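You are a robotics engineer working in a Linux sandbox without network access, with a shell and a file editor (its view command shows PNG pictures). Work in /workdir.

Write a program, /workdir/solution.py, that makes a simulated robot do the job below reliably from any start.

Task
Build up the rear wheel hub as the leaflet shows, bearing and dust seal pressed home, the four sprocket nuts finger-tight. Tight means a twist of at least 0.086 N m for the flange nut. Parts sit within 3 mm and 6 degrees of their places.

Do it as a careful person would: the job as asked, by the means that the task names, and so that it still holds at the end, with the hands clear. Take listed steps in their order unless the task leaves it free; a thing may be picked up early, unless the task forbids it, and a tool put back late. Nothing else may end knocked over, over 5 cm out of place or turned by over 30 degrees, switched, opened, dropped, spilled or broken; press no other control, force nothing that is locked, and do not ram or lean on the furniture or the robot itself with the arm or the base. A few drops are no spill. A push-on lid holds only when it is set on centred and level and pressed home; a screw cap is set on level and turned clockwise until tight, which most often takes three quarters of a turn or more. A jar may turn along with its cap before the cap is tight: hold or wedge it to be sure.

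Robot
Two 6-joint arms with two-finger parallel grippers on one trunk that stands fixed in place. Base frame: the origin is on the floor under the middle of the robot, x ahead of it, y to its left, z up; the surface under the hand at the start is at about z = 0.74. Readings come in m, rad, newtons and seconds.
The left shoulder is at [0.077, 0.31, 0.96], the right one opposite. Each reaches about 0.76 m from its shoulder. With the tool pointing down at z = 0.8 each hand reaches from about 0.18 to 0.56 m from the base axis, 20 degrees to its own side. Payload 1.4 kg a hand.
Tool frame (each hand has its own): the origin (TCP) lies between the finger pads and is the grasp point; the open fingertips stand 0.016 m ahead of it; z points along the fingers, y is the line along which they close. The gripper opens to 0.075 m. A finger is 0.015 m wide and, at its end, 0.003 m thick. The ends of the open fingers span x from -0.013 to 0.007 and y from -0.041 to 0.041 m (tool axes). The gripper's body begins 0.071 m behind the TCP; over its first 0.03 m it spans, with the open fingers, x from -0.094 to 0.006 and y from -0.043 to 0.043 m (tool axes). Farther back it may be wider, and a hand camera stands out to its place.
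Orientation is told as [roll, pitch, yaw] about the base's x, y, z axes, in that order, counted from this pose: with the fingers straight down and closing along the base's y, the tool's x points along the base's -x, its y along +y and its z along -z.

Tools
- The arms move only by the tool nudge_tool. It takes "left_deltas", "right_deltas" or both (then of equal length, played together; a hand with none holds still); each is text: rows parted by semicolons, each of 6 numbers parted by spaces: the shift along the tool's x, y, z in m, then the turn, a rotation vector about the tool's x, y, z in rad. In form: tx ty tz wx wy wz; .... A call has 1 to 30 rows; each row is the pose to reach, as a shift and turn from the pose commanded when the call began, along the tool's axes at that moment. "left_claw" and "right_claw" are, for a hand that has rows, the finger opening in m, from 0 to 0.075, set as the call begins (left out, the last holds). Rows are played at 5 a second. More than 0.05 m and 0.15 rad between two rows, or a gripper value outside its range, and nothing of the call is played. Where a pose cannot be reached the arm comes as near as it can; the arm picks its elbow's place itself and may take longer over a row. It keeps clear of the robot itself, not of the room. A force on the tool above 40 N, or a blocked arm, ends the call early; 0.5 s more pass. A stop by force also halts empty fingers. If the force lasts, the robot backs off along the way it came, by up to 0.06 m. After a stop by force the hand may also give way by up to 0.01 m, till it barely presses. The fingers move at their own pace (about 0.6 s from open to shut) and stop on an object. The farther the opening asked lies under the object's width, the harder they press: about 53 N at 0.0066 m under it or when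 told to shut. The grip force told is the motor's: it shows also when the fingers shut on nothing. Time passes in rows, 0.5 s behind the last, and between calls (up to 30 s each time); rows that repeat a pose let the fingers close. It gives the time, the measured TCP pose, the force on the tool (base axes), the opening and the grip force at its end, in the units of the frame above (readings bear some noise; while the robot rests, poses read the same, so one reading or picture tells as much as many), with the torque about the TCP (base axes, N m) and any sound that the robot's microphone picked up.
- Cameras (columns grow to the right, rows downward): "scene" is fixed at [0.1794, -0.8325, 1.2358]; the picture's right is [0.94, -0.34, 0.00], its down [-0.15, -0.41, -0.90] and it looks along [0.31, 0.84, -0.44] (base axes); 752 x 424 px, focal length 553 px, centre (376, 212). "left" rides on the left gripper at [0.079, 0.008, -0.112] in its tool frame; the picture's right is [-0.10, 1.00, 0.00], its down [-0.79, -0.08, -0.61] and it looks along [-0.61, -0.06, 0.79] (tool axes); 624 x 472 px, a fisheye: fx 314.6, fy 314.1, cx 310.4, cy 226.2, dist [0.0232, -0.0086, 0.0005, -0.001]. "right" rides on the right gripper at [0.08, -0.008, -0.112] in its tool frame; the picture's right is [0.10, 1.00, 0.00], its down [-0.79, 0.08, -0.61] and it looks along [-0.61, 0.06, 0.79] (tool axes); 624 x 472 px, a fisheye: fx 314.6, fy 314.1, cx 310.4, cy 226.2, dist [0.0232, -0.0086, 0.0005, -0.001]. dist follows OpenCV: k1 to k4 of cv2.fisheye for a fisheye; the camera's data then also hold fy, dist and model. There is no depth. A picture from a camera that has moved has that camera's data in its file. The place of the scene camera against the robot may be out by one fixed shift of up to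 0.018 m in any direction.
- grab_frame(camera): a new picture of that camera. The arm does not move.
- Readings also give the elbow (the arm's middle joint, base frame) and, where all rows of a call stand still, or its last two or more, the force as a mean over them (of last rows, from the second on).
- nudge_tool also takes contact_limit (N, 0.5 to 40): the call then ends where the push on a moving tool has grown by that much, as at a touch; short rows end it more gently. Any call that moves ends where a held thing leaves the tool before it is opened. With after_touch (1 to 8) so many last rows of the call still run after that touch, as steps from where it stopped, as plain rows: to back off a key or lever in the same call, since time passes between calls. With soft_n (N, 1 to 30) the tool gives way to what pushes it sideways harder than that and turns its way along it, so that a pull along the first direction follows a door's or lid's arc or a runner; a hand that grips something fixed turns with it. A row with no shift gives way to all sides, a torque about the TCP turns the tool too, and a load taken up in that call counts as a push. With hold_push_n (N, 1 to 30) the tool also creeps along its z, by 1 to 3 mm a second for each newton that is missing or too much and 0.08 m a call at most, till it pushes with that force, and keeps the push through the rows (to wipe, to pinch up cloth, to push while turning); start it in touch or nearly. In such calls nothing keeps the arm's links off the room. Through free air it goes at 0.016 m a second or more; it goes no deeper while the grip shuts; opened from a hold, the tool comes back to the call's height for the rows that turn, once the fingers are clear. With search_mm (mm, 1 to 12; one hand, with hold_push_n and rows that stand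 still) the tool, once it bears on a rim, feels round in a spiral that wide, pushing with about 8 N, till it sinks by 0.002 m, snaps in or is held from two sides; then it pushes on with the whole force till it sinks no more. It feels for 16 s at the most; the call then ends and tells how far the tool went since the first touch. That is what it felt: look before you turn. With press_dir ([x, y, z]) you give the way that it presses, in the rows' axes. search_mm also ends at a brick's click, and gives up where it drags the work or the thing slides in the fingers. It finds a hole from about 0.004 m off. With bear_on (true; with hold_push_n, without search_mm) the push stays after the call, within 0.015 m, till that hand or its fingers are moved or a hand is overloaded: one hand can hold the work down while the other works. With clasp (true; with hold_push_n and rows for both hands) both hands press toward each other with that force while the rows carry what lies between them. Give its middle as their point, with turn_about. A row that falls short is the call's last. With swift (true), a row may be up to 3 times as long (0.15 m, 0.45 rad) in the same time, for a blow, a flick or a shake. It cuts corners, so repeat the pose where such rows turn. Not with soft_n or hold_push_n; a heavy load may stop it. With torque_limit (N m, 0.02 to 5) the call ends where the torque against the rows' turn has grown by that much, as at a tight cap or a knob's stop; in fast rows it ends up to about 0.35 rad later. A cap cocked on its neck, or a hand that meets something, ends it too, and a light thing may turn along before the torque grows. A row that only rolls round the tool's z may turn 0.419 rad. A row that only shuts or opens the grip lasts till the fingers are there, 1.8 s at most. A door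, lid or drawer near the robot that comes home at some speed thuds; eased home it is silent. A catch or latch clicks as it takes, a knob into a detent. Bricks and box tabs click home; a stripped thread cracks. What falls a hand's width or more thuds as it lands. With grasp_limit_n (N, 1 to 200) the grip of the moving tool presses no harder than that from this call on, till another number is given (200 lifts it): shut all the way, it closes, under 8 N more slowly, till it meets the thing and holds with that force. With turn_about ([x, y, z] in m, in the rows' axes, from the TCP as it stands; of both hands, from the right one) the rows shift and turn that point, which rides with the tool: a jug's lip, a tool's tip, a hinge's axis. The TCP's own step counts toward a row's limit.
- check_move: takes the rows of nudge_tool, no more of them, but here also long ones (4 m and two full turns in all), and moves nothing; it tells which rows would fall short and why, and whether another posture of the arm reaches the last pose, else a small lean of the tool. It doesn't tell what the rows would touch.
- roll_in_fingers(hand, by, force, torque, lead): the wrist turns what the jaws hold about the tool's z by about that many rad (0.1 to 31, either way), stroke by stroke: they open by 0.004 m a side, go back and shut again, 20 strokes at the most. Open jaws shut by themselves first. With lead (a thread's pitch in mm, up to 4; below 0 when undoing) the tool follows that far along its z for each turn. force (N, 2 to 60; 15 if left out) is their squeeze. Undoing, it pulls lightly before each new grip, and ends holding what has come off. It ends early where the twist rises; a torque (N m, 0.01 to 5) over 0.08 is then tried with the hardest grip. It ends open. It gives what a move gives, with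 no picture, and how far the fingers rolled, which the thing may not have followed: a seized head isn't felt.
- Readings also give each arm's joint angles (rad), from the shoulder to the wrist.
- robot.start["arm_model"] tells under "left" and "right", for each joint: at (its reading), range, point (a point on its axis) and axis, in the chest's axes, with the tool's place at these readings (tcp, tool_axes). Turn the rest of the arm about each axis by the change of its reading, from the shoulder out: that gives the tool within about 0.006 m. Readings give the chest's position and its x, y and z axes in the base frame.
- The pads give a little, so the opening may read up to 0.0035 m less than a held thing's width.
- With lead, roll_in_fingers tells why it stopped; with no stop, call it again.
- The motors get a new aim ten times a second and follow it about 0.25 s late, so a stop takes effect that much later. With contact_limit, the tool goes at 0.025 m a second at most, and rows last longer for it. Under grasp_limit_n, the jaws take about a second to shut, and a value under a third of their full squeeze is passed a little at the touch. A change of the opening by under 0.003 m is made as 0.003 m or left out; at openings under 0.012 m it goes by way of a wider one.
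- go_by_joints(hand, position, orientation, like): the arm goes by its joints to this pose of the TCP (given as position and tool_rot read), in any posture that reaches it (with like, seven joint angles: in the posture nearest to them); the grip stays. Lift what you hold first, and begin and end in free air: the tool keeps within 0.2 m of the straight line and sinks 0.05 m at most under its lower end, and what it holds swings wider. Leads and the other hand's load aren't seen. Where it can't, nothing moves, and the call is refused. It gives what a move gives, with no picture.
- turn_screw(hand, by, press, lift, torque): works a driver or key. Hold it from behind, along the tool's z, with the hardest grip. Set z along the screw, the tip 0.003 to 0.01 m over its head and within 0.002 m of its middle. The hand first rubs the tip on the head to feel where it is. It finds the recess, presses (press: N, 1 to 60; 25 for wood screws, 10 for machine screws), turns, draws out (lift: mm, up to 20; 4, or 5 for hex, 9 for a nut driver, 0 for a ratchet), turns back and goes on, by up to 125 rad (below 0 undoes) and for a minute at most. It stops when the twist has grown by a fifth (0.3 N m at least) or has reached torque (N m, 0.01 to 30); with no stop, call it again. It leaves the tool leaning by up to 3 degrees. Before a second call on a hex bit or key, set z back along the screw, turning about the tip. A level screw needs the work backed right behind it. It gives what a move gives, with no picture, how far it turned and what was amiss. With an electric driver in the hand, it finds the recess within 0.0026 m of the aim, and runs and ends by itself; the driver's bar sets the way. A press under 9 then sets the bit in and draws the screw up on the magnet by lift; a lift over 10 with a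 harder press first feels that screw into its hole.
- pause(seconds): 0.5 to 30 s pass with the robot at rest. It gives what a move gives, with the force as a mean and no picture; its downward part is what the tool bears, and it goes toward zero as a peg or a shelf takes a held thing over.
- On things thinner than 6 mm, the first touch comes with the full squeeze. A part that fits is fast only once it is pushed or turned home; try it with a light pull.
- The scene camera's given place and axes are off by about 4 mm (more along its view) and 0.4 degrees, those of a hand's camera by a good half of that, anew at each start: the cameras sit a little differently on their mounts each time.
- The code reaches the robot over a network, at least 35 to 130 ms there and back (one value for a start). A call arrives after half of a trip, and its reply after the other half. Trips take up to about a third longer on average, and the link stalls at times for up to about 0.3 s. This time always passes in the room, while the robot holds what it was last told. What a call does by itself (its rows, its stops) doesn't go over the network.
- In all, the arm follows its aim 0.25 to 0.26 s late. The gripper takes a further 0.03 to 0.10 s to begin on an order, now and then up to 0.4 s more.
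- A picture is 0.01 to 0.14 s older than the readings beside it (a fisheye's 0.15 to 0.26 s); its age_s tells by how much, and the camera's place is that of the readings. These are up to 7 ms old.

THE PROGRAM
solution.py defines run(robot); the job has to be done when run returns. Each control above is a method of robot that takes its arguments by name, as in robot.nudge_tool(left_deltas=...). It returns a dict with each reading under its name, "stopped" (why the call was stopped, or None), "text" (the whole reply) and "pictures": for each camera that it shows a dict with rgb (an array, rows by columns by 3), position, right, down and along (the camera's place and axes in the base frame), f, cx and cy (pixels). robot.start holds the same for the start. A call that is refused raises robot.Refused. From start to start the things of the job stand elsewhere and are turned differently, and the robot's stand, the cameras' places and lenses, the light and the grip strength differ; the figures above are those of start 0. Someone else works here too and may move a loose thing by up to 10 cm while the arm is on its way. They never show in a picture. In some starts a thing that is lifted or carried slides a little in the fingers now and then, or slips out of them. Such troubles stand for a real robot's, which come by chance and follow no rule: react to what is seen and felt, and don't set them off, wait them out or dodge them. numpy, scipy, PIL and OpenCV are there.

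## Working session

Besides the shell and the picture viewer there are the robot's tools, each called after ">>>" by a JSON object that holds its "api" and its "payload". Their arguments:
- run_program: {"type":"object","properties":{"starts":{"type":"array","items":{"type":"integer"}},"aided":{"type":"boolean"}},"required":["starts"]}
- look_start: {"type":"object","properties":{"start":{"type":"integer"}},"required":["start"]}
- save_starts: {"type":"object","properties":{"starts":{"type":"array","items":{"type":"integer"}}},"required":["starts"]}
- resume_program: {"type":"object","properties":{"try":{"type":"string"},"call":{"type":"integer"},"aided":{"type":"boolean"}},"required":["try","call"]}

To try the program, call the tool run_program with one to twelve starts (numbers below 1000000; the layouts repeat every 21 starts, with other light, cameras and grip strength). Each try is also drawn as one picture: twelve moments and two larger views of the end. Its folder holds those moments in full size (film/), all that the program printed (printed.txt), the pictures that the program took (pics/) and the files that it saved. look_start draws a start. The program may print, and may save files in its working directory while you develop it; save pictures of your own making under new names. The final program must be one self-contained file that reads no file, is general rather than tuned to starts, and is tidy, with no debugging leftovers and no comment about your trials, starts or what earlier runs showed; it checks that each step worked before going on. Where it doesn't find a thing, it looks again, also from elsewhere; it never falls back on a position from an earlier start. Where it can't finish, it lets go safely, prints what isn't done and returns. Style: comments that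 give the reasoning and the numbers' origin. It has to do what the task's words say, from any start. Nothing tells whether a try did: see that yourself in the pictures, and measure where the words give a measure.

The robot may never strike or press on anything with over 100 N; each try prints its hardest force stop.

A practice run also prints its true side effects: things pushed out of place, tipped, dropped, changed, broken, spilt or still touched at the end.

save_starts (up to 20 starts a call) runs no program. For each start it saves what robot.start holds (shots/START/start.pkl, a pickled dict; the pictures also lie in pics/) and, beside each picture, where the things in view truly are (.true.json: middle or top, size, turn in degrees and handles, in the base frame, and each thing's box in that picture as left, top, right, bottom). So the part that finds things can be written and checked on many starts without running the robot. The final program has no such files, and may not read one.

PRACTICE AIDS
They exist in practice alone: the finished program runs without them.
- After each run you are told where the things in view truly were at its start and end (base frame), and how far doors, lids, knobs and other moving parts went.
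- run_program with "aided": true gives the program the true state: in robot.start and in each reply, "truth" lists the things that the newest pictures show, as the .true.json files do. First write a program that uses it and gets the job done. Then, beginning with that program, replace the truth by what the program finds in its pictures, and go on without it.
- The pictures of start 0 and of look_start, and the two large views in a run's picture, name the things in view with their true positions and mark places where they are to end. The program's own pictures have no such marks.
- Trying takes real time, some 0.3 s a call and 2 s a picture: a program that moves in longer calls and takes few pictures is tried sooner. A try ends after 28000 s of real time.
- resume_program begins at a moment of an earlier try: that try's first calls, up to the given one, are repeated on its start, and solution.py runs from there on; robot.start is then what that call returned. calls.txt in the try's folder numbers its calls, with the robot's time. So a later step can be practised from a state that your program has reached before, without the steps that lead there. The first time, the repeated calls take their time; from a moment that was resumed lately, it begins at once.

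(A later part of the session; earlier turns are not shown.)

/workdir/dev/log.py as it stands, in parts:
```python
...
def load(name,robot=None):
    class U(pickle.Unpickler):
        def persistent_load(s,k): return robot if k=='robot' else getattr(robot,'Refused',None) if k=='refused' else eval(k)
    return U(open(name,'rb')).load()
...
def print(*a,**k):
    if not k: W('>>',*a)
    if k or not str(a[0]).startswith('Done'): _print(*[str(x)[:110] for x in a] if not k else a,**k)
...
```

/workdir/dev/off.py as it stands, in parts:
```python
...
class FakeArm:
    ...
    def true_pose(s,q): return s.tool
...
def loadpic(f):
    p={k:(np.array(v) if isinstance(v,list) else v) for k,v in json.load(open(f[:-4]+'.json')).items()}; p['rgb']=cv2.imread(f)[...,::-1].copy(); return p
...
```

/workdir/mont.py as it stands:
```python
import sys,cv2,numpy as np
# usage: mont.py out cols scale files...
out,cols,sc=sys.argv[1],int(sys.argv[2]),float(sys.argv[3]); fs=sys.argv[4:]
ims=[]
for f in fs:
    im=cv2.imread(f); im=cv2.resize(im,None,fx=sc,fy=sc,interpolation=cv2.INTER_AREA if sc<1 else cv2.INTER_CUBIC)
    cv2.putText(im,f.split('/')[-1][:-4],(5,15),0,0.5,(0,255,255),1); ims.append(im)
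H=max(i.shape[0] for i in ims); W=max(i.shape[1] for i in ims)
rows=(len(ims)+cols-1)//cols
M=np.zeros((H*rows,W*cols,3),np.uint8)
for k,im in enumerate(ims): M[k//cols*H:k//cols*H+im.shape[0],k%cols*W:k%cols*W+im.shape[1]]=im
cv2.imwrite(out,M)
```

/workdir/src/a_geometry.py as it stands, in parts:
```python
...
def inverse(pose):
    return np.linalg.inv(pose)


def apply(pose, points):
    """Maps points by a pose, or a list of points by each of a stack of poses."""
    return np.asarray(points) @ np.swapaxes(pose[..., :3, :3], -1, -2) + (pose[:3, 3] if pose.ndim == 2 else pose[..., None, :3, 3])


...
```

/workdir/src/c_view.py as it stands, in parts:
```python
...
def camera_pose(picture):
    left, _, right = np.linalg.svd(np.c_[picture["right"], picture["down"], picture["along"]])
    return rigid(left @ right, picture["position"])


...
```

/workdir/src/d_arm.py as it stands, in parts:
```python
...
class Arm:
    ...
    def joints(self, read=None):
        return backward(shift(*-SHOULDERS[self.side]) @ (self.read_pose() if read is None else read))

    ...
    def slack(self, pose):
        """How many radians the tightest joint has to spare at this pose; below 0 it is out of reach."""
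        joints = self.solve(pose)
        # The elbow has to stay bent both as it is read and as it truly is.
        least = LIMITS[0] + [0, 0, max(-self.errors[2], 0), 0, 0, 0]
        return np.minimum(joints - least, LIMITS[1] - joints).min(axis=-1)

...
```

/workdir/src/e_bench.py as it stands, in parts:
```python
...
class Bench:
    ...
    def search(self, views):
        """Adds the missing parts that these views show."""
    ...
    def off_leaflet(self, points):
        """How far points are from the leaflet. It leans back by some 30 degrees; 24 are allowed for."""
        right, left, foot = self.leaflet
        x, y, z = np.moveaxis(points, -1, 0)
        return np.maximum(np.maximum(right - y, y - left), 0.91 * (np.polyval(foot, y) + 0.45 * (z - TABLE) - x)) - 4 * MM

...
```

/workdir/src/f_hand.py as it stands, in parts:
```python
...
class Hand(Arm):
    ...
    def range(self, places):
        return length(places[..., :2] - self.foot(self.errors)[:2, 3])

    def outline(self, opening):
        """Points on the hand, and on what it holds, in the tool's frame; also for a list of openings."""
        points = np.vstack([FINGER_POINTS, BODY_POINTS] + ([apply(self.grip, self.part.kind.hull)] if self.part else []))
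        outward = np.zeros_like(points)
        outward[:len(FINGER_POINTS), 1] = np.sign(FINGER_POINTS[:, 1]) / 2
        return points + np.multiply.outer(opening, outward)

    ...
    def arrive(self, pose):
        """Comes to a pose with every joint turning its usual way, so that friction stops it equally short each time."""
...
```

View /workdir/runs/045_start42/film.png

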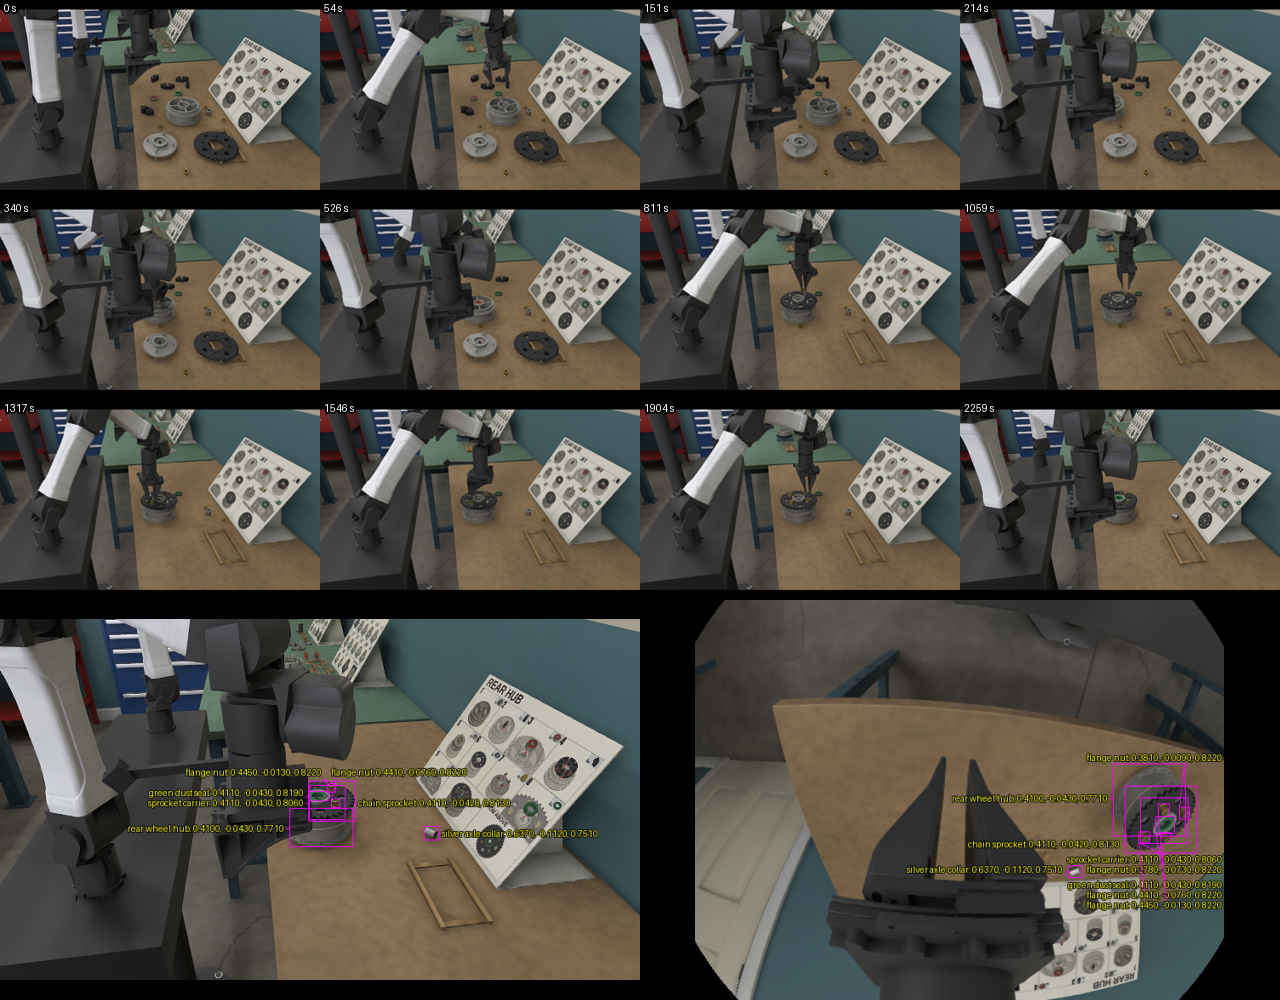

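```bash
cd /workdir && show(){ grep -n ">> Setback" runs/045_start$1/log.txt | grep -i "$2" | head -${4:-1} | cut -d: -f1 | while read n; do sed -n "$((n-$3)),$((n+${5:-2}))p" runs/045_start$1/log.txt | cut -c1-200; echo --; done; }; echo 42; show 42 "hub isn" 5; show 42 "get round" 10; show 42 "nut isn" 3;  show 42 "go in" 26; echo 52; show 52 "grip on" 9 1 8
```

```text
42
#92 t208 sight hub m 0.73 moved [2.6 -1.4 1.1 0.0 0.0 -1.1] z 1.1
#92 t208 >> Done: drawing the hub near
#92 t208 CHECKPOINT 2
#93 t209 fetch tube left lean 0.35 cost 0.36 [599.7 180.6] -> [364.5 -22.3]
#97 t219   base m 0.33 [38.4 -18.7 -0.3 -1.2 -0.5 0.5]
#97 t219 >> Setback: the hub isn't where it was
#102 t233   YAW ERROR -13.7
#102 t233   base m 0.50 [44.6 -26.6 -5.3 -4.0 0.7 -13.9]
--
#763 t1663 sight collar m 0.59 moved [0.9 6.6 1.1 0.0 0.0 8.1] z 1.1
#765 t1665 sight nut m 0.65 moved [1.2 2.6 1.2 0.0 0.0 20.4] z 1.2
#767 t1668 sight nut m 0.52 moved [1.1 0.6 1.9 0.0 0.0 10.2] z 1.9
#767 t1668 miss [13.0 3.4 2.1 0.0 0.9 10.0]
#769 t1670 sight nut m 0.32 moved [0.0 0.0 1.9 0.0 0.0 0.0] z 1.9
#769 t1670 miss [37.6 4.7 2.4 -0.2 0.6 -0.2]
#771 t1672 sight nut m 0.37 moved [0.0 0.0 1.9 0.0 0.0 0.0] z 1.9
#771 t1672 miss [38.9 4.3 2.8 -0.1 0.3 -0.2]
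#773 t1675 sight nut m 0.30 moved [0.0 0.0 1.9 0.0 0.0 0.0] z 1.9
#773 t1675 miss [37.3 4.6 0.3 0.1 0.4 0.1]
#773 t1675 >> Setback: the fingers don't get round the nut
#774 t1677 ferry nut right lean 0.70 cost 1.22 [672.1 -129.6] -> [420.0 -200.0]
#778 t1684 sight nut m 0.36 moved [0.0 0.0 1.9 0.0 0.0 0.0] z 1.9
--
#773 t1675 >> Setback: the fingers don't get round the nut
#774 t1677 ferry nut right lean 0.70 cost 1.22 [672.1 -129.6] -> [420.0 -200.0]
#778 t1684 sight nut m 0.36 moved [0.0 0.0 1.9 0.0 0.0 0.0] z 1.9
#778 t1684 >> Setback: the nut isn't where it was
#782 t1688 identify nut [640.0 -127.5] -> 0 [49. 30. 11.] [0.79, 0.57, 0.49] TRUE ('[-6.0 -1.5 0.0]', 0, 'h12')
#782 t1688 patch nut [640.0 -127.5] s 0.72 m 0.79
--
#831 t1764 gauge [0.7 -0.4 45.3 0.1 -0.1 0.1] m 0.81 0.71 w14.9 TRUE-est [-0.1 1.3 -0.7] h12
#834 t1768   held m 0.82 slid [0.2 -1.0 -0.6 0.2 0.1 4.0]
#834 t1768 gauge [0.6 -1.4 40.5 0.3 -0.9 3.4] m 0.82 0.68 w12.2 TRUE-est [-0.3 2.2 -1.8] h13
#836 t1770 gauge [1.3 -1.0 47.3 0.8 -0.3 0.7] m 0.80 0.70 w12.2 TRUE-est [0.1 0.7 -1.0] h13
#838 t1773 gauge [0.3 -2.2 44.1 -0.5 -0.1 -0.0] m 0.79 0.70 w12.2 TRUE-est [0.0 0.9 -1.8] h14
#840 t1776 gauge [-0.5 -0.8 46.3 -0.0 -0.1 0.5] m 0.79 0.67 w12.2 TRUE-est [-0.3 1.4 -2.0] h13
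#842 t1778 gauge [0.3 0.6 47.1 0.1 -0.3 0.0] m 0.80 0.68 w12.2 TRUE-est [-0.1 1.1 -1.8] h13
#845 t1782 gauge [0.2 -1.8 39.9 -0.2 -0.8 -0.7] m 0.83 0.71 w12.2 TRUE-est [-0.1 1.4 -0.3] h12
#847 t1784 gauge [0.6 -1.4 47.4 0.2 0.1 0.1] m 0.81 0.69 w12.2 TRUE-est [-0.1 1.6 -1.0] h12
#849 t1787 gauge [-0.8 -1.3 45.9 -0.3 0.1 0.7] m 0.83 0.69 w12.2 TRUE-est [-0.5 1.5 -1.6] h13
#851 t1790 gauge [0.3 0.2 47.0 0.1 -0.8 -0.5] m 0.85 0.71 w12.2 TRUE-est [0.0 0.8 -0.8] h13
#854 t1793 gauge [1.6 1.9 42.3 0.2 -1.4 -0.0] m 0.79 0.70 w12.2 TRUE-est [-0.3 1.5 -0.8] h13
#856 t1796 gauge [1.6 1.0 46.7 -0.1 0.0 -0.7] m 0.80 0.69 w12.2 TRUE-est [-0.4 1.7 -1.4] h13
#858 t1798 gauge [1.6 0.7 46.2 0.1 -0.2 -0.5] m 0.75 0.70 w12.2 TRUE-est [-0.5 1.9 -0.9] h12
#860 t1801 gauge [0.9 0.4 48.7 0.0 -0.1 -0.1] m 0.75 0.69 w12.2 TRUE-est [0.2 1.3 -1.3] h13
#862 t1803 gauge [0.8 -0.6 46.2 -0.3 -0.1 -0.4] m 0.81 0.69 w12.2 TRUE-est [-0.6 1.5 -1.8] h13
#864 t1806 gauge [0.1 0.0 46.7 0.2 -0.3 0.7] m 0.77 0.68 w12.2 TRUE-est [-0.0 1.6 -1.3] h13
#867 t1809 gauge [0.3 -0.1 42.6 0.4 -1.1 0.4] m 0.78 0.68 w12.2 TRUE-est [-0.2 2.0 -1.0] h12
#869 t1812 gauge [-0.8 -0.7 45.8 0.3 -0.1 0.6] m 0.78 0.67 w12.2 TRUE-est [0.1 1.6 -1.4] h13
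#871 t1814 gauge [1.2 -0.5 47.5 0.1 -0.4 -0.6] m 0.80 0.70 w12.2 TRUE-est [0.1 1.5 -1.1] h12
#873 t1817 gauge [1.3 -0.4 46.2 0.1 -0.0 -0.4] m 0.79 0.69 w12.2 TRUE-est [-0.1 1.2 -0.8] h12
#875 t1820 gauge [0.7 -0.7 46.6 -0.3 0.1 0.4] m 0.79 0.70 w12.2 TRUE-est [-0.4 1.6 -1.3] h13
#878 t1823 gauge [0.7 -2.7 40.7 -0.4 -0.8 0.3] m 0.76 0.72 w12.2 TRUE-est [-0.3 1.9 -2.0] h13
#880 t1826 gauge [1.0 -0.6 47.5 0.7 -0.0 0.2] m 0.71 0.70 w12.2 TRUE-est [0.0 0.4 -2.3] h13
#882 t1828 gauge [0.0 -0.2 45.5 -0.4 -0.2 0.1] m 0.73 0.68 w12.2 TRUE-est [0.0 1.1 -2.2] h13
#885 t1832 gauge [0.4 -1.3 40.2 -0.2 -0.8 -0.3] m 0.82 0.71 w12.2 TRUE-est [-0.2 1.5 -1.6] h13
#885 t1832 >> Setback: the nut doesn't go in
#899 t1852 identify nut [380.0 -222.5] -> 0 [60. 33.  9.] [0.86, 0.62, 0.47] TRUE ('[1.0 3.5 0.0]', 0, 'h12')
#899 t1852 patch nut [380.0 -222.5] s 0.75 m 0.86
--
52
#876 t1934 press 34 False [0.8 -0.9 2.7 0.3 -1.5 -0.8]
#878 t1935 tips 2.306
#884 t1942 height seal 0.3 tilt 1.3 m 0.60 TRUE-est [-0.5 -0.0 0.7] h8
#884 t1942 >> Done: dust seal
#884 t1942 CHECKPOINT 15
#885 t1945 fetch collar left lean 0.00 cost 0.22 [378.4 140.1] -> [383.2 -85.7]
#894 t1960 sight collar m 0.30 moved [0.0 0.0 0.1 0.0 0.0 0.0] z 0.1
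#896 t1962 sight collar m 0.30 moved [0.0 0.0 0.1 0.0 0.0 0.0] z 0.1
#896 t1962 miss [0.5 0.3 0.0 0.2 -0.0 -0.1]
#897 t1964 >> Setback: the grip on the collar is 0.0 mm wide
#902 t1970 identify collar [390.0 45.0] -> 0 [61. 44.] [0.78, 0.62] TRUE ('[-6.0 3.0 0.0]', 0, 'h22')
#902 t1970 patch collar [390.0 45.0] s 0.60 m 0.78
#902 t1970 find collar [0.378 0.14 ] []
#902 t1970 fetch collar right lean 0.00 cost 0.05 [386.3 50.8] -> [383.8 -85.6]
#909 t1987 sight collar m 0.59 moved [0.1 1.5 -0.2 0.0 0.0 -0.4] z -0.2
#913 t1991 sight collar m 0.58 moved [-0.1 -0.2 -0.1 0.0 0.0 -0.1] z -0.1
#913 t1991 miss [-0.1 0.2 0.9 -0.1 -0.1 -0.2]
#915 t1993 grip w21.5 m 0.55 off [-0.1 0.0 0.7 0.3 0.3 -0.1]
--
```

```bash
cd /workdir && sed -n '/^#9[2-9] /,/^#135 /p' runs/045_start42/log.txt | cut -c1-170 | head -40; echo; grep -n "^#7[56][0-9] " runs/045_start42/log.txt | cut -c1-170 | head; grep "^#8[0-3][0-9] " runs/045_start42/log.txt | cut -c1-170 | head -24; ls runs/045_start42/d | grep -E "^07[67]"; awk '$1>=764 && $1<=774' runs/045_start42/arrive.txt
```

```text
#92 t208 sight hub m 0.73 moved [2.6 -1.4 1.1 0.0 0.0 -1.1] z 1.1
#92 t208 >> Done: drawing the hub near
#92 t208 CHECKPOINT 2
#93 t209 fetch tube left lean 0.35 cost 0.36 [599.7 180.6] -> [364.5 -22.3]
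#97 t219   base m 0.33 [38.4 -18.7 -0.3 -1.2 -0.5 0.5]
#97 t219 >> Setback: the hub isn't where it was
#102 t233   YAW ERROR -13.7
#102 t233   base m 0.50 [44.6 -26.6 -5.3 -4.0 0.7 -13.9]
#102 t233 fetch tube left lean 0.35 cost 0.37 [599.7 180.6] -> [410.3 -45.3]
#105 t245   base m 0.76 [0.0 4.7 5.3 4.0 -0.7 13.9]
#111 t255 sight tube m 0.60 moved [-0.1 0.2 0.8 0.0 0.0 -0.2] z 0.8
#113 t257 sight tube m 0.50 moved [0.4 0.2 1.1 0.0 0.0 -5.2] z 1.1
#113 t257 miss [1.2 0.8 0.8 0.0 -0.2 -5.2]
#115 t259 grip w17.8 m 0.53 off [1.0 -0.2 0.5 0.3 -0.3 -5.4]
#119 t267   held m 0.54 slid [0.0 0.0 0.0 -0.1 -0.1 -0.0]
#119 t267 gauge [-1.5 -2.7 73.8 -0.1 -0.4 -0.1] m 0.54 0.78 w17.8 TRUE-est [-1.9 1.3 1.2] h35
#121 t270   held m 0.49 slid [0.0 -0.0 0.0 -0.1 0.0 0.0]
#121 t270 gauge [0.5 4.6 59.1 -0.3 -0.0 -0.2] m 0.49 0.76 w17.8 TRUE-est [-1.8 1.8 1.9] h34
#124 t273   held m 0.41 slid [0.1 0.3 -0.0 0.1 0.0 -0.0]
#124 t273 gauge [1.5 5.3 48.4 -0.1 -0.0 -0.2] m 0.41 0.75 w17.8 TRUE-est [-2.0 1.5 1.6] h35
#124 t273 touch -1.349
#126 t276   held m 0.54 slid [-0.1 -0.3 0.0 -0.1 -0.2 -0.1]
#126 t276 gauge [-2.0 -0.6 55.0 0.4 -0.1 -0.1] m 0.54 0.77 w17.8 TRUE-est [-1.0 0.1 0.0] h35
#128 t278 gauge [-0.5 -0.3 55.8 -0.2 -0.2 0.0] m 0.55 0.75 w17.8 TRUE-est [-1.5 1.3 -0.8] h35
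#131 t282   held m 0.45 slid [0.0 0.2 -0.0 -0.1 -0.1 -0.0]
#131 t282 gauge [0.6 0.7 37.3 -0.0 -0.1 0.1] m 0.45 0.75 w17.8 TRUE-est [-0.8 0.6 0.7] h34
#136 t290 height tube 1.8 tilt 2.0 m 0.53 TRUE-est [0.0 0.8 -1.8] h34
#136 t290 >> Done: distance tube
#136 t290 CHECKPOINT 3
#136 t290 fetch bearing left lean 0.00 cost 0.14 [410.1 90.0] -> [408.3 -43.8]
#146 t307 miss [1.2 -0.7 -0.3 -0.4 -0.1 -0.0]
#148 t309 grip w35.5 m 0.70 off [0.7 -0.4 -0.0 -0.2 -0.4 -0.1]
#152 t317 gauge [1.2 -2.8 74.3 0.2 -0.1 -0.3] m 0.67 0.79 w35.5 TRUE-est [0.0 0.3 0.7] h13
#154 t319 gauge [0.6 4.0 68.0 0.1 0.1 0.1] m 0.63 0.79 w35.5 TRUE-est [0.3 0.5 1.0] h12
#157 t323 gauge [1.3 5.1 61.1 0.2 -0.3 0.0] m 0.64 0.77 w35.5 TRUE-est [0.2 0.6 0.9] h12
#157 t323 touch -0.3772
#159 t325 gauge [0.6 -0.1 65.9 -0.1 -0.1 -0.1] m 0.67 0.77 w35.5 TRUE-est [0.3 0.3 0.1] h12
#161 t328 gauge [-0.0 -2.3 64.1 -0.1 0.1 -0.2] m 0.66 0.78 w35.5 TRUE-est [0.1 0.1 -0.1] h13
#163 t330 gauge [1.2 0.0 68.0 0.2 -0.2 -0.1] m 0.67 0.74 w35.5 TRUE-est [0.3 0.0 -0.0] h13
#165 t333 gauge [-0.6 -1.1 65.4 -0.1 0.0 0.1] m 0.68 0.77 w35.5 TRUE-est [-0.2 -0.1 -0.4] h13

311:#750 t1643 lag 0.025 0.01277 0.04
312:#751 t1644 lag 0.05 0.01849 0.09
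313:#752 t1645 lag 0.075 0.03321 0.16
314:#758 t1652 height nut 1.2 tilt 1.0 m 0.81 TRUE-est [0.6 0.4 -0.9] h12
315:#758 t1652 >> Done: nut 3
316:#758 t1652 CHECKPOINT 13
317:#759 t1655 ferry nut right lean 0.77 cost 1.29 [666.5 -137.5] -> [480.0 -420.0]
318:#763 t1663 sight nut m 0.71 moved [3.4 4.8 0.4 0.0 0.0 0.7] z 0.4
319:#763 t1663 sight collar m 0.59 moved [0.9 6.6 1.1 0.0 0.0 8.1] z 1.1
320:#765 t1665 sight nut m 0.65 moved [1.2 2.6 1.2 0.0 0.0 20.4] z 1.2
#802 t1722 fetch nut right lean 0.00 cost 0.12 [423.6 -200.8] -> [441.1 -75.5]
#808 t1733 sight nut m 0.83 moved [-6.3 3.5 0.0 0.0 0.0 0.3] z 0.0
#812 t1738 miss [-1.1 -0.7 0.1 -0.1 0.1 0.9]
#814 t1740 grip w14.9 m 0.79 off [-0.2 -2.0 1.4 0.2 0.2 -3.7]
#818 t1747 gauge [-0.8 -1.9 58.4 -0.1 -0.2 -0.8] m 0.76 0.67 w14.9 TRUE-est [-0.5 1.1 0.2] h12
#820 t1750 gauge [-5.4 1.2 50.2 0.5 -0.1 0.3] m 0.81 0.60 w14.9 TRUE-est [0.2 0.4 1.2] h12
#823 t1753 gauge [-5.4 1.3 40.5 0.6 -0.5 -0.1] m 0.79 0.63 w14.9 TRUE-est [-0.1 0.2 1.0] h12
#823 t1753 touch -0.5428
#825 t1756 gauge [0.1 0.6 47.0 -0.2 -0.3 -0.3] m 0.76 0.67 w14.9 TRUE-est [-0.8 1.1 -0.5] h12
#827 t1759 gauge [0.6 -1.1 47.1 -0.4 -0.0 0.1] m 0.78 0.66 w14.9 TRUE-est [-1.0 1.1 -0.5] h12
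#829 t1761 gauge [-1.3 -1.3 43.3 -0.2 0.3 -0.3] m 0.81 0.64 w14.9 TRUE-est [0.0 1.1 0.3] h12
#831 t1764 gauge [0.7 -0.4 45.3 0.1 -0.1 0.1] m 0.81 0.71 w14.9 TRUE-est [-0.1 1.3 -0.7] h12
#834 t1768   held m 0.82 slid [0.2 -1.0 -0.6 0.2 0.1 4.0]
#834 t1768 gauge [0.6 -1.4 40.5 0.3 -0.9 3.4] m 0.82 0.68 w12.2 TRUE-est [-0.3 2.2 -1.8] h13
#836 t1770 gauge [1.3 -1.0 47.3 0.8 -0.3 0.7] m 0.80 0.70 w12.2 TRUE-est [0.1 0.7 -1.0] h13
#838 t1773 gauge [0.3 -2.2 44.1 -0.5 -0.1 -0.0] m 0.79 0.70 w12.2 TRUE-est [0.0 0.9 -1.8] h14
0763_sight.jpg
0765_sight.jpg
0767_sight.jpg
0769_sight.jpg
0771_sight.jpg
0773_sight.jpg
0778_sight.jpg
764 0 0 1 0.66415 -0.13899 0.77289 -0.00176 -7e-05 -0.00178 -0.00426 0.003 -0.00052 -0.00048 0.00015 -0.0029 -0.00568 0.0005 0.00133
766 0 0 2 0.66786 -0.13801 0.76135 0.01045 0.00299 0.0008 0.00059 0.01466 -0.00552 -0.00122 0.00012 -0.00364 -0.00745 0.00175 0.00111
768 0 0 3 0.67035 -0.13789 0.76203 0.03763 0.0041 0.00206 -0.00506 0.00971 -0.00563 0.00186 0.001 -0.00341 -0.00728 0.00606 -0.00051
770 0 0 4 0.67035 -0.13789 0.76203 0.03921 0.00409 0.00249 -0.0017 0.00346 -0.00746 0.006 0.00217 -0.00282 -0.00873 0.00884 -0.00212
772 0 0 5 0.67035 -0.13789 0.76203 0.03756 0.00429 0.00037 0.00081 0.00499 -0.00038 0.006 0.00334 -0.00211 -0.00921 0.00982 -0.00425
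```

```bash
cd /workdir && python mont.py v/m.png 5 0.64 runs/045_start42/d/0763_sight.jpg runs/045_start42/d/076[579]_sight.jpg runs/045_start42/d/077[138]_sight.jpg runs/045_start52/d/089[246]_sight.jpg 2>&1 | tail -2; ls runs/045_start52/d | grep ^089;  sed -n '764,772p' runs/045_start42/calls.txt | cut -c1-250
```

```text
0892_sight.jpg
0894_sight.jpg
0896_sight.jpg
764 1665.1 s nudge_tool
765 1665.3 s grab_frame
766 1667.8 s nudge_tool
767 1667.9 s grab_frame
768 1670.2 s nudge_tool
769 1670.3 s grab_frame
770 1672.4 s nudge_tool
771 1672.5 s grab_frame
772 1674.7 s nudge_tool
```

View /workdir/v/m.png

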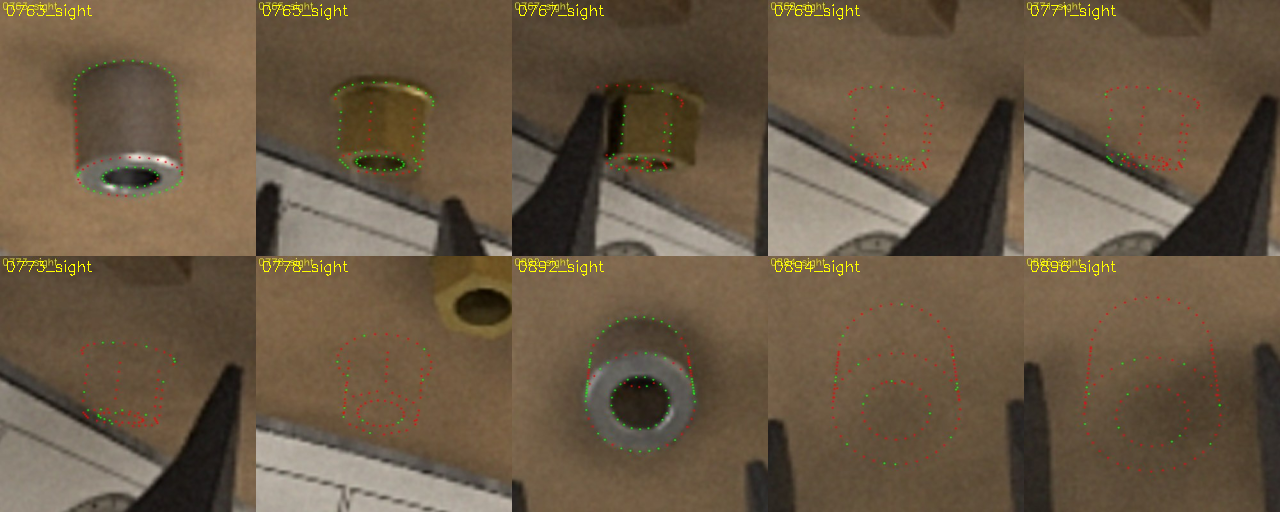

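```bash
cd /workdir && ls runs/045_start42/pics | head -3; ls runs/045_start42/pics | wc -l; ls runs/045_start42/pics | grep -E "^0?76[5-9]"; grep -n "said" runs/045_start42/log.txt | cut -c1-200 | tail -8
```

```text
000_left.json
000_left.png
000_right.json
632
76:#186 t362   said: heard: snap
213:#543 t1050   said: stopped in row 6 (right hand): the torque grew by the amount asked; the commanded pose is now the measured one
258:#633 t1321   said: stopped in row 6 (right hand): the torque grew by the amount asked; the commanded pose is now the measured one
310:#749 t1642   said: stopped in row 6 (right hand): the torque grew by the amount asked; the commanded pose is now the measured one
420:#980 t2111   said: stopped in row 6 (right hand): the torque grew by the amount asked; the commanded pose is now the measured one
444:#1039 t2204   said: heard: snap
457:#1061 t2248   said: stopped in row 7 (right hand): the held thing left the tool; the commanded pose is now the measured one
```

```bash
cd /workdir && grep -rh "joints allow" runs/0[0-3]*/printed.txt runs/0[0-3]*/log.txt 2>/dev/null | cut -c1-400 | sort | uniq -c | sort -rn | head -5; grep -rh "out of reach" runs/*/printed.txt runs/*/log.txt 2>/dev/null | cut -c1-400 | tail -5; python - <<'EOF'
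import glob,numpy as np
for f in sorted(glob.glob('/workdir/runs/04[15]_start*/arrive.txt')):
    a=np.loadtxt(f,ndmin=2)
    e=np.linalg.norm(a[:,7:10],axis=1); b=a[e>.009]
    print(f.split('/')[-2],len(a),[(int(r[0]),round(r[2],1),np.round(r[4:7],2).tolist(),np.round(r[7:10]*1e3).astype(int).tolist()) for r in b][:5])
EOF
```

```text
      4 right joints allow a turn about the tool's z of: [1.571, -0.175]
      2 right joints allow a turn about the tool's z of: [1.92, -2.269]
      2 right joints allow a turn about the tool's z of: [1.396, -2.793]
      2 left joints allow a turn about the tool's z of: [2.618, -1.571]
      2 left joints allow a turn about the tool's z of: [0.0, -1.745]
move t 243.2 p [ 0.376  -0.1562  1.051 ] p-cmd mm [ 16.  -76.2 131. ] rot [-25.3 -26.5  62.9] F [2.4, 2.3, 1.7] T [-0.04, 0.05, 0.03] w 0.075 0.1  ['right hand out of reach, approached as far as the arm can: row 5 (row 5: joint 6 at its end (1 is at the shoulder); short by 0.008 m and 0.052 rad)']
OFF t 119.2 p [0.3625 0.1057 0.9316] p-cmd mm [ 2.5 15.7  1.6] rot [1.  0.7 3.4] F [-2.6, 0.7, 0.0] T [0.0, -0.05, 0.06] w 0.0751 0.1  ['left hand out of reach, approached as far as the arm can: row 12 (row 12: the arm would meet the other arm; short by 0.015 m and 0.052 rad)']
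OFF t 111.5 p [0.3638 0.1061 0.9319] p-cmd mm [ 3.8 16.1  1.9] rot [0.8 0.5 3.1] F [0.2, 0.4, 0.5] T [0.09, -0.01, 0.03] w 0.075 0.1  ['left hand out of reach, approached as far as the arm can: row 12 (row 12: the arm would meet the other arm; short by 0.015 m and 0.052 rad)']
OFF t 120.7 p [0.3618 0.1053 0.9346] p-cmd mm [ 1.8 15.3  4.6] rot [1.  0.3 3. ] F [-4.9, 3.0, -2.6] T [-0.03, -0.04, 0.0] w 0.0751 0.1  ['left hand out of reach, approached as far as the arm can: row 12 (row 12: the arm would meet the other arm; short by 0.014 m and 0.052 rad)']
#76 t181   said: right hand out of reach, approached as far as the arm can: row 12 (row 12: the arm would meet the robot's body; short by 0.009 m and 0.035 rad)
041_start24 468 []
041_start26 171 []
041_start28 131 []
041_start29 157 []
041_start30 136 []
041_start32 152 []
041_start33 133 []
041_start34 180 []
041_start36 3 []
041_start37 59 []
041_start38 133 []
045_start42 186 [(766, np.float64(0.0), [0.67, -0.14, 0.76], [10, 3, 1]), (768, np.float64(0.0), [0.67, -0.14, 0.76], [38, 4, 2]), (770, np.float64(0.0), [0.67, -0.14, 0.76], [39, 4, 2]), (772, np.float64(0.0), [0.67, -0.14, 0.76], [38, 4, 0])]
045_start43 125 []
045_start44 174 []
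045_start46 170 []
045_start48 189 []
045_start52 135 []
045_start56 152 []
045_start57 139 []
045_start58 164 []
045_start60 171 []
045_start61 156 []
045_start87 217 []
```

```bash
cd /workdir/dev && ls ../runs/045_start42/pics | sed -n '425,440p'; cat > t48.py <<'EOF'
from off import *
S=load('/workdir/runs/045_start42/ck13.pkl',NoRobot); J=S['job']; B=J.bench; h=J.hands[1]
print('errors',np.degrees(h.errors[:9]),h.errors[9:12], 'leaflet',B.leaflet)
L=open('/workdir/runs/045_start42/calls.txt').read().split('\n')
k=0
fs=sorted(glob.glob('/workdir/runs/045_start42/pics/*.json'))
fs=[f for f in fs if not f.split('/')[-1].startswith('000_') and 'true' not in f]
for l in L:
    if 'grab_frame' in l:
        n=int(l.split()[0])
        if 759<=n<=782:
            p=loadpic(fs[k][:-5]+'.png'); q=h.joints(camera_pose(p)@inverse(h.given_mount)); T=h.true_pose(q)
            print(n,fs[k].split('/')[-1],q,T[:3,3],'lean %.2f'%np.arccos(-T[2,2]),'slack %.3f'%h.slack(T),'leaf %.1f'%(1e3*B.off_leaflet(apply(T,h.outline(.027))).min()))
        k+=1
EOF
python t48.py
```

```text
623_right.json
623_right.png
625_right.json
625_right.png
628_right.json
628_right.png
630_right.json
630_right.png
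633_right.json
633_right.png
638_right.json
638_right.png
649_right.json
649_right.png
657_right.json
657_right.png
errors [-0.033  0.209  0.649 -1.012 -0.184 -3.2   -0.048  0.074 -0.123] [0.001 0.002 0.005] leaflet (np.float64(-0.2950000000000086), np.float64(0.1374999999999822), array([-0. ,  0.7]))
763 672_right.json [ 0.705  0.639  1.535  0.964 -0.014 -0.909] [ 0.379 -0.073  0.842] lean 0.01 slack 0.536 leaf 308.0
765 679_right.json [ 0.7    0.64   1.539  0.963 -0.015 -0.905] [ 0.379 -0.075  0.841] lean 0.01 slack 0.537 leaf 307.6
767 687_right.json [ 0.7    0.65   1.537  0.955 -0.013 -0.918] [ 0.381 -0.074  0.837] lean 0.01 slack 0.545 leaf 304.5
769 697_right.json [ 0.704  0.619  1.49   1.04  -0.007 -0.916] [ 0.379 -0.075  0.861] lean 0.01 slack 0.460 leaf 315.5
771 703_left.json [0.612 1.461 0.24  1.364 0.853 1.6  ] [ 0.566 -0.062  0.802] lean 0.86 slack -0.360 leaf 119.9
773 705_left.json [0.604 1.516 0.24  1.406 0.864 1.733] [ 0.558 -0.075  0.774] lean 0.87 slack -0.360 leaf 115.5
778 707_left.json [0.603 1.546 0.24  1.651 0.826 2.102] [ 0.522 -0.099  0.761] lean 0.87 slack -0.360 leaf 144.1
782 709_left.json [0.602 1.547 0.24  1.635 0.829 2.076] [ 0.523 -0.098  0.76 ] lean 0.87 slack -0.360 leaf 142.0
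```

```bash
cd /workdir/dev && cat > t48.py <<'EOF'
from off import *
S=load('/workdir/runs/045_start42/ck13.pkl',NoRobot); J=S['job']; B=J.bench; h=J.hands[1]
for n in range(759,790):
    for f in glob.glob('/workdir/runs/045_start42/pics/%d_right.png'%n):
        p=loadpic(f); q=h.joints(camera_pose(p)@inverse(h.given_mount)); T=h.true_pose(q)
        o=B.off_leaflet(apply(T,h.outline(.027)))
        print(n,q,T[:3,3],'lean %.2f'%np.arccos(-T[2,2]),'slack %.3f'%h.slack(T),'leaf %.1f'%(1e3*o.min()),h.outline(.027)[o.argmin()])
EOF
python t48.py; ls ../runs/045_start42/pics | grep -E "^(76|77)"; python ../mont.py ../v/m.png 2 1 $(ls ../runs/045_start42/pics/7[67]*_right.png | head -4)
```

```text
759 [ 0.815  0.76   1.242  1.122  0.001 -0.905] [ 0.381 -0.011  0.862] lean 0.02 slack 0.378 leaf 313.6 [ 0.006 -0.017  0.016]
770 [ 0.805  0.784  1.27   1.073 -0.015 -0.912] [ 0.383 -0.012  0.845] lean 0.02 slack 0.427 leaf 304.9 [ 0.006 -0.017  0.016]
777 [ 0.812  0.78   1.278  1.066 -0.011 -0.9  ] [ 0.381 -0.011  0.845] lean 0.02 slack 0.434 leaf 306.9 [ 0.006 -0.017  0.016]
784 [ 0.815  0.787  1.268  1.072 -0.012 -0.908] [ 0.381 -0.009  0.844] lean 0.02 slack 0.428 leaf 306.7 [ 0.006 -0.017  0.016]
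770_right.json
770_right.png
777_right.json
777_right.png
```

View /workdir/v/m.png

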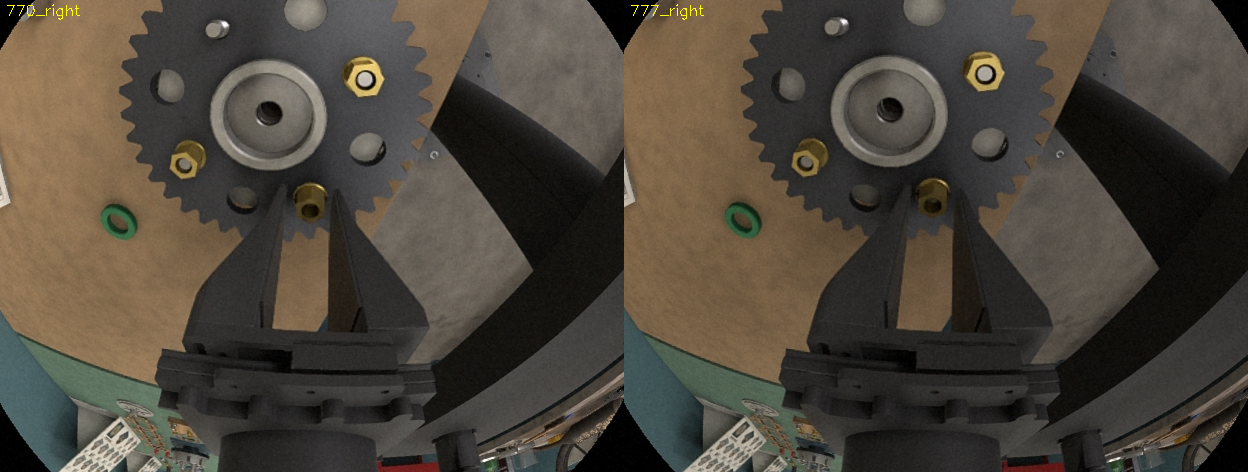

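```bash
cd /workdir/dev && grep -c grab_frame ../runs/045_start42/calls.txt; cat > t48.py <<'EOF'
from off import *
S=load('/workdir/runs/045_start42/ck13.pkl',NoRobot); J=S['job']; B=J.bench; h=J.hands[1]
fs=sorted(glob.glob('/workdir/runs/045_start42/pics/*.png'),key=lambda f:int(f.split('/')[-1].split('_')[0]))[3:]
G=[int(l.split()[0]) for l in open('/workdir/runs/045_start42/calls.txt') if 'grab_frame' in l]
print(len(fs),len(G))
for f,n in zip(fs,G):
    if 759<=n<=779:
        p=loadpic(f); q=h.joints(camera_pose(p)@inverse(h.given_mount)); T=h.true_pose(q)
        o=B.off_leaflet(apply(T,h.outline(.027)))
        print(n,f.split('/')[-1],q,T[:3,3],'lean %.2f'%np.arccos(-T[2,2]),'slack %.3f'%h.slack(T),'leaf %.1f'%(1e3*o.min()),h.outline(.027)[o.argmin()])
EOF
python t48.py
```

```text
313
313 313
763 822_right.png [ 0.17   1.123  0.919  0.434 -0.428 -0.428] [ 0.661 -0.145  0.811] lean 0.78 slack 0.319 leaf 37.1 [-0.007 -0.017  0.016]
765 824_right.png [ 0.175  1.225  0.864  0.393 -0.439 -0.434] [ 0.666 -0.14   0.775] lean 0.78 slack 0.264 leaf 17.7 [-0.007 -0.017  0.016]
767 826_right.png [ 0.141  1.485  0.362  0.831 -0.646 -0.831] [ 0.657 -0.141  0.76 ] lean 0.77 slack -0.238 leaf 20.2 [ 0.006 -0.017  0.016]
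769 828_right.png [ 0.132  1.468  0.384  0.971 -0.723 -1.053] [ 0.633 -0.143  0.76 ] lean 0.78 slack -0.216 leaf 42.8 [ 0.006 -0.017  0.016]
771 830_right.png [ 0.134  1.459  0.402  0.965 -0.72  -1.052] [ 0.631 -0.142  0.759] lean 0.77 slack -0.198 leaf 43.8 [ 0.006 -0.017  0.016]
773 832_right.png [ 0.134  1.466  0.377  0.977 -0.716 -1.045] [ 0.633 -0.142  0.762] lean 0.77 slack -0.223 leaf 43.4 [ 0.006 -0.017  0.016]
778 837_right.png [ 0.264  1.188  0.766  0.498 -0.033  0.021] [ 0.672 -0.13   0.811] lean 0.70 slack 0.166 leaf 29.6 [-0.007 -0.017  0.016]
```

```bash
cd /workdir && python - <<'EOF'
import glob,re,numpy as np
for f in sorted(glob.glob('/workdir/runs/0[34]*_start*/log.txt')):
    step=0
    for l in open(f):
        if 'CHECKPOINT' in l: step=int(l.split()[-1])
        m=re.search(r'(base|sight hub) m (\S+) (?:moved )?\[(\S+) (\S+)',l)
        if m and step>=1 and (np.hypot(float(m[3]),float(m[4]))>18): print(f.split('/')[-2],'step',step,l.strip()[:110])
EOF
show(){ grep -n ">> Setback" runs/045_start$1/log.txt | grep -i "$2" | head -${4:-1} | cut -d: -f1 | while read n; do sed -n "$((n-$3)),$((n+${5:-2}))p" runs/045_start$1/log.txt | cut -c1-170; echo --; done; }; echo 87; show 87 "hub isn" 5 1 6;  grep -n "said: stopped" runs/045_start{48,58}/log.txt | grep -v torque | cut -c1-200
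```

```text
87
#76 t173 drag hub left lean 0.70 cost 0.79 [655.4 53.6] -> [455.5 -180.3]
#85 t188 miss [1.1 -0.5 2.2 -0.3 -0.4 -0.2]
#87 t190 miss [0.5 -1.0 0.1 0.0 -0.3 -0.0]
#89 t193 grip w4.3 m 0.61 off [-0.5 0.0 0.1 0.1 -0.2 0.5]
#96 t209 sight hub m 0.36 moved [0.0 0.0 2.4 0.9 -0.4 0.0] z 2.4
#96 t209 >> Setback: the hub isn't where it was
#101 t222 find hub [ 0.456 -0.178] ['nut']
#101 t222 site [ 0.46  -0.175] 5.071 [ 0.459 -0.177]
#101 t222 >> Done: drawing the hub near
#101 t222 CHECKPOINT 2
#101 t222 ferry tube left lean 0.00 cost 0.67 [519.3 262.1] -> [440.0 -40.0]
#105 t235 sight tube m 0.81 moved [-3.0 0.1 0.3 0.0 0.0 5.3] z 0.3
--
runs/045_start48/log.txt:90:#251 t409   said: stopped in row 5 (left hand): the held thing left the tool; the commanded pose is now the measured one
runs/045_start48/log.txt:209:#507 t798   said: stopped in row 9 (right hand): the force on the tool passed its limit at 40 N (the readings are from after the stop); the commanded pose is now the measu
runs/045_start48/log.txt:457:#1069 t2132   said: stopped in row 3 (right hand): the force on the tool passed its limit at 41 N (the readings are from after the stop); the commanded pose is now the mea
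runs/045_start48/log.txt:467:#1088 t2156   said: stopped in row 3 (right hand): the force on the tool passed its limit at 41 N (the readings are from after the stop); the commanded pose is now the mea
runs/045_start58/log.txt:377:#943 t2044   said: stopped in row 2 (left hand): the force on the tool passed its limit at 44 N (the readings are from after the stop); the commanded pose is now the measu
runs/045_start58/log.txt:396:#982 t2101   said: stopped in row 6 (left hand): the held thing left the tool; the commanded pose is now the measured oneTraceback (most recent call last):
  File "<stdin>", line 5, in <module>
ValueError: invalid literal for int() with base 10: 's0'
```

```bash
cd /workdir && awk '/CHECKPOINT 9/{f=1} /CHECKPOINT 10/{f=0} f' runs/045_start87/log.txt | grep -v -E "patch|find" | cut -c1-150 | head -90
```

```text
#544 t876 CHECKPOINT 9
#545 t879 drag sprocket right lean 0.56 cost 2.33 [670.5 -239.7] -> [600.0 -460.0]
#553 t890 miss [-2.5 -1.0 -4.1 -0.2 0.5 -0.1]
#555 t892 miss [1.3 0.3 -3.3 0.1 -0.4 -0.0]
#557 t894 miss [1.1 0.1 -3.1 -0.3 -0.1 -0.3]
#559 t896 miss [0.4 0.8 -3.7 -0.2 -0.1 -0.1]
#559 t896 >> Setback: the fingers don't get round the sprocket
#560 t898 drag sprocket right lean 0.56 cost 2.33 [668.5 -239.3] -> [600.0 -460.0]
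#568 t908 miss [1.0 -1.4 -3.2 -0.4 -0.2 -0.3]
#570 t910 miss [1.3 0.8 -3.2 -0.1 -0.2 -0.0]
#572 t912 miss [1.4 0.2 -3.0 -0.2 -0.5 -0.2]
#574 t914 miss [1.5 -0.4 -3.2 0.1 -0.6 0.1]
#574 t914 >> Setback: the fingers don't get round the sprocket
#575 t916 drag sprocket right lean 0.56 cost 2.33 [668.7 -239.7] -> [600.0 -460.0]
#583 t926 miss [0.2 0.7 -3.8 -0.2 0.2 0.1]
#585 t928 miss [1.5 0.0 -3.1 -0.3 -0.3 -0.0]
#587 t930 miss [1.2 1.0 -3.4 0.1 -0.3 -0.1]
#589 t933 miss [0.1 1.3 -4.0 -0.1 0.2 0.1]
#589 t933 >> Setback: the fingers don't get round the sprocket
#590 t935 drag sprocket right lean 0.56 cost 2.33 [668.5 -239.4] -> [600.0 -460.0]
#598 t945 miss [0.7 -1.4 -3.5 -0.1 -0.2 0.0]
#600 t947 miss [0.5 -0.9 -3.6 -0.1 -0.3 -0.2]
#602 t949 miss [3.6 -1.3 -1.5 -0.4 -1.0 -0.3]
#604 t951 miss [2.3 0.2 -2.4 -0.0 -0.3 -0.1]
#606 t953 grip w47.5 m 0.81 off [1.8 -0.7 -3.0 -0.9 -0.3 0.1]
#607 t957   said: stopped in row 13 (right hand): the held thing left the tool; the commanded pose is now the measured one
#607 t957 >> Setback: the sprocket slipped out of the fingers
#613 t965 ferry nut right lean 0.00 cost 0.42 [540.9 -350.4] -> [440.0 -320.0]
#620 t976 miss [-0.1 -0.2 0.1 0.0 0.1 0.5]
#622 t979 grip w12.2 m 0.66 off [-0.2 0.3 0.4 0.2 0.0 5.2]
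#631 t994 drag sprocket right lean 0.49 cost 1.29 [667.0 -264.5] -> [520.0 -440.0]
#639 t1006 miss [0.5 -1.0 -0.3 -0.0 -0.1 -0.4]
#641 t1008 grip w47.2 m 0.80 off [0.1 -0.2 -0.5 -0.0 0.1 -0.0]
#642 t1012   said: stopped in row 17 (right hand): the held thing left the tool; the commanded pose is now the measured one
#642 t1012 >> Setback: the sprocket slipped out of the fingers
#648 t1019 fetch sprocket right lean 0.00 cost 0.31 [613.4 -321.5] -> [457.9 -176.9]
#658 t1034 miss [-0.2 -0.3 -0.2 0.1 0.0 -0.1]
#660 t1036 grip w47.9 m 0.86 off [-0.0 -0.4 -0.3 0.1 -0.1 -0.1]
#664 t1044 gauge [-1.4 0.9 53.3 0.2 0.7 -0.1] m 0.80 0.70 w47.9 TRUE-est [0.1 1.0 -1.3] h8
#666 t1046 gauge [0.1 1.6 44.5 -0.4 0.4 -0.5] m 0.78 0.68 w47.9 TRUE-est [0.3 0.7 -1.5] h8
#668 t1048 gauge [-0.3 -0.1 49.2 0.6 -0.5 0.6] m 0.76 0.74 w47.9 TRUE-est [0.2 0.8 -2.2] h8
#671 t1052 gauge [0.3 -0.2 38.0 0.0 -0.0 0.1] m 0.81 0.73 w47.9 TRUE-est [-0.2 1.0 -1.0] h7
#676 t1059 height sprocket 0.4 tilt 0.3 m 0.76 TRUE-est [-0.1 -0.2 0.3] h6
#676 t1059 >> Done: sprocket
```

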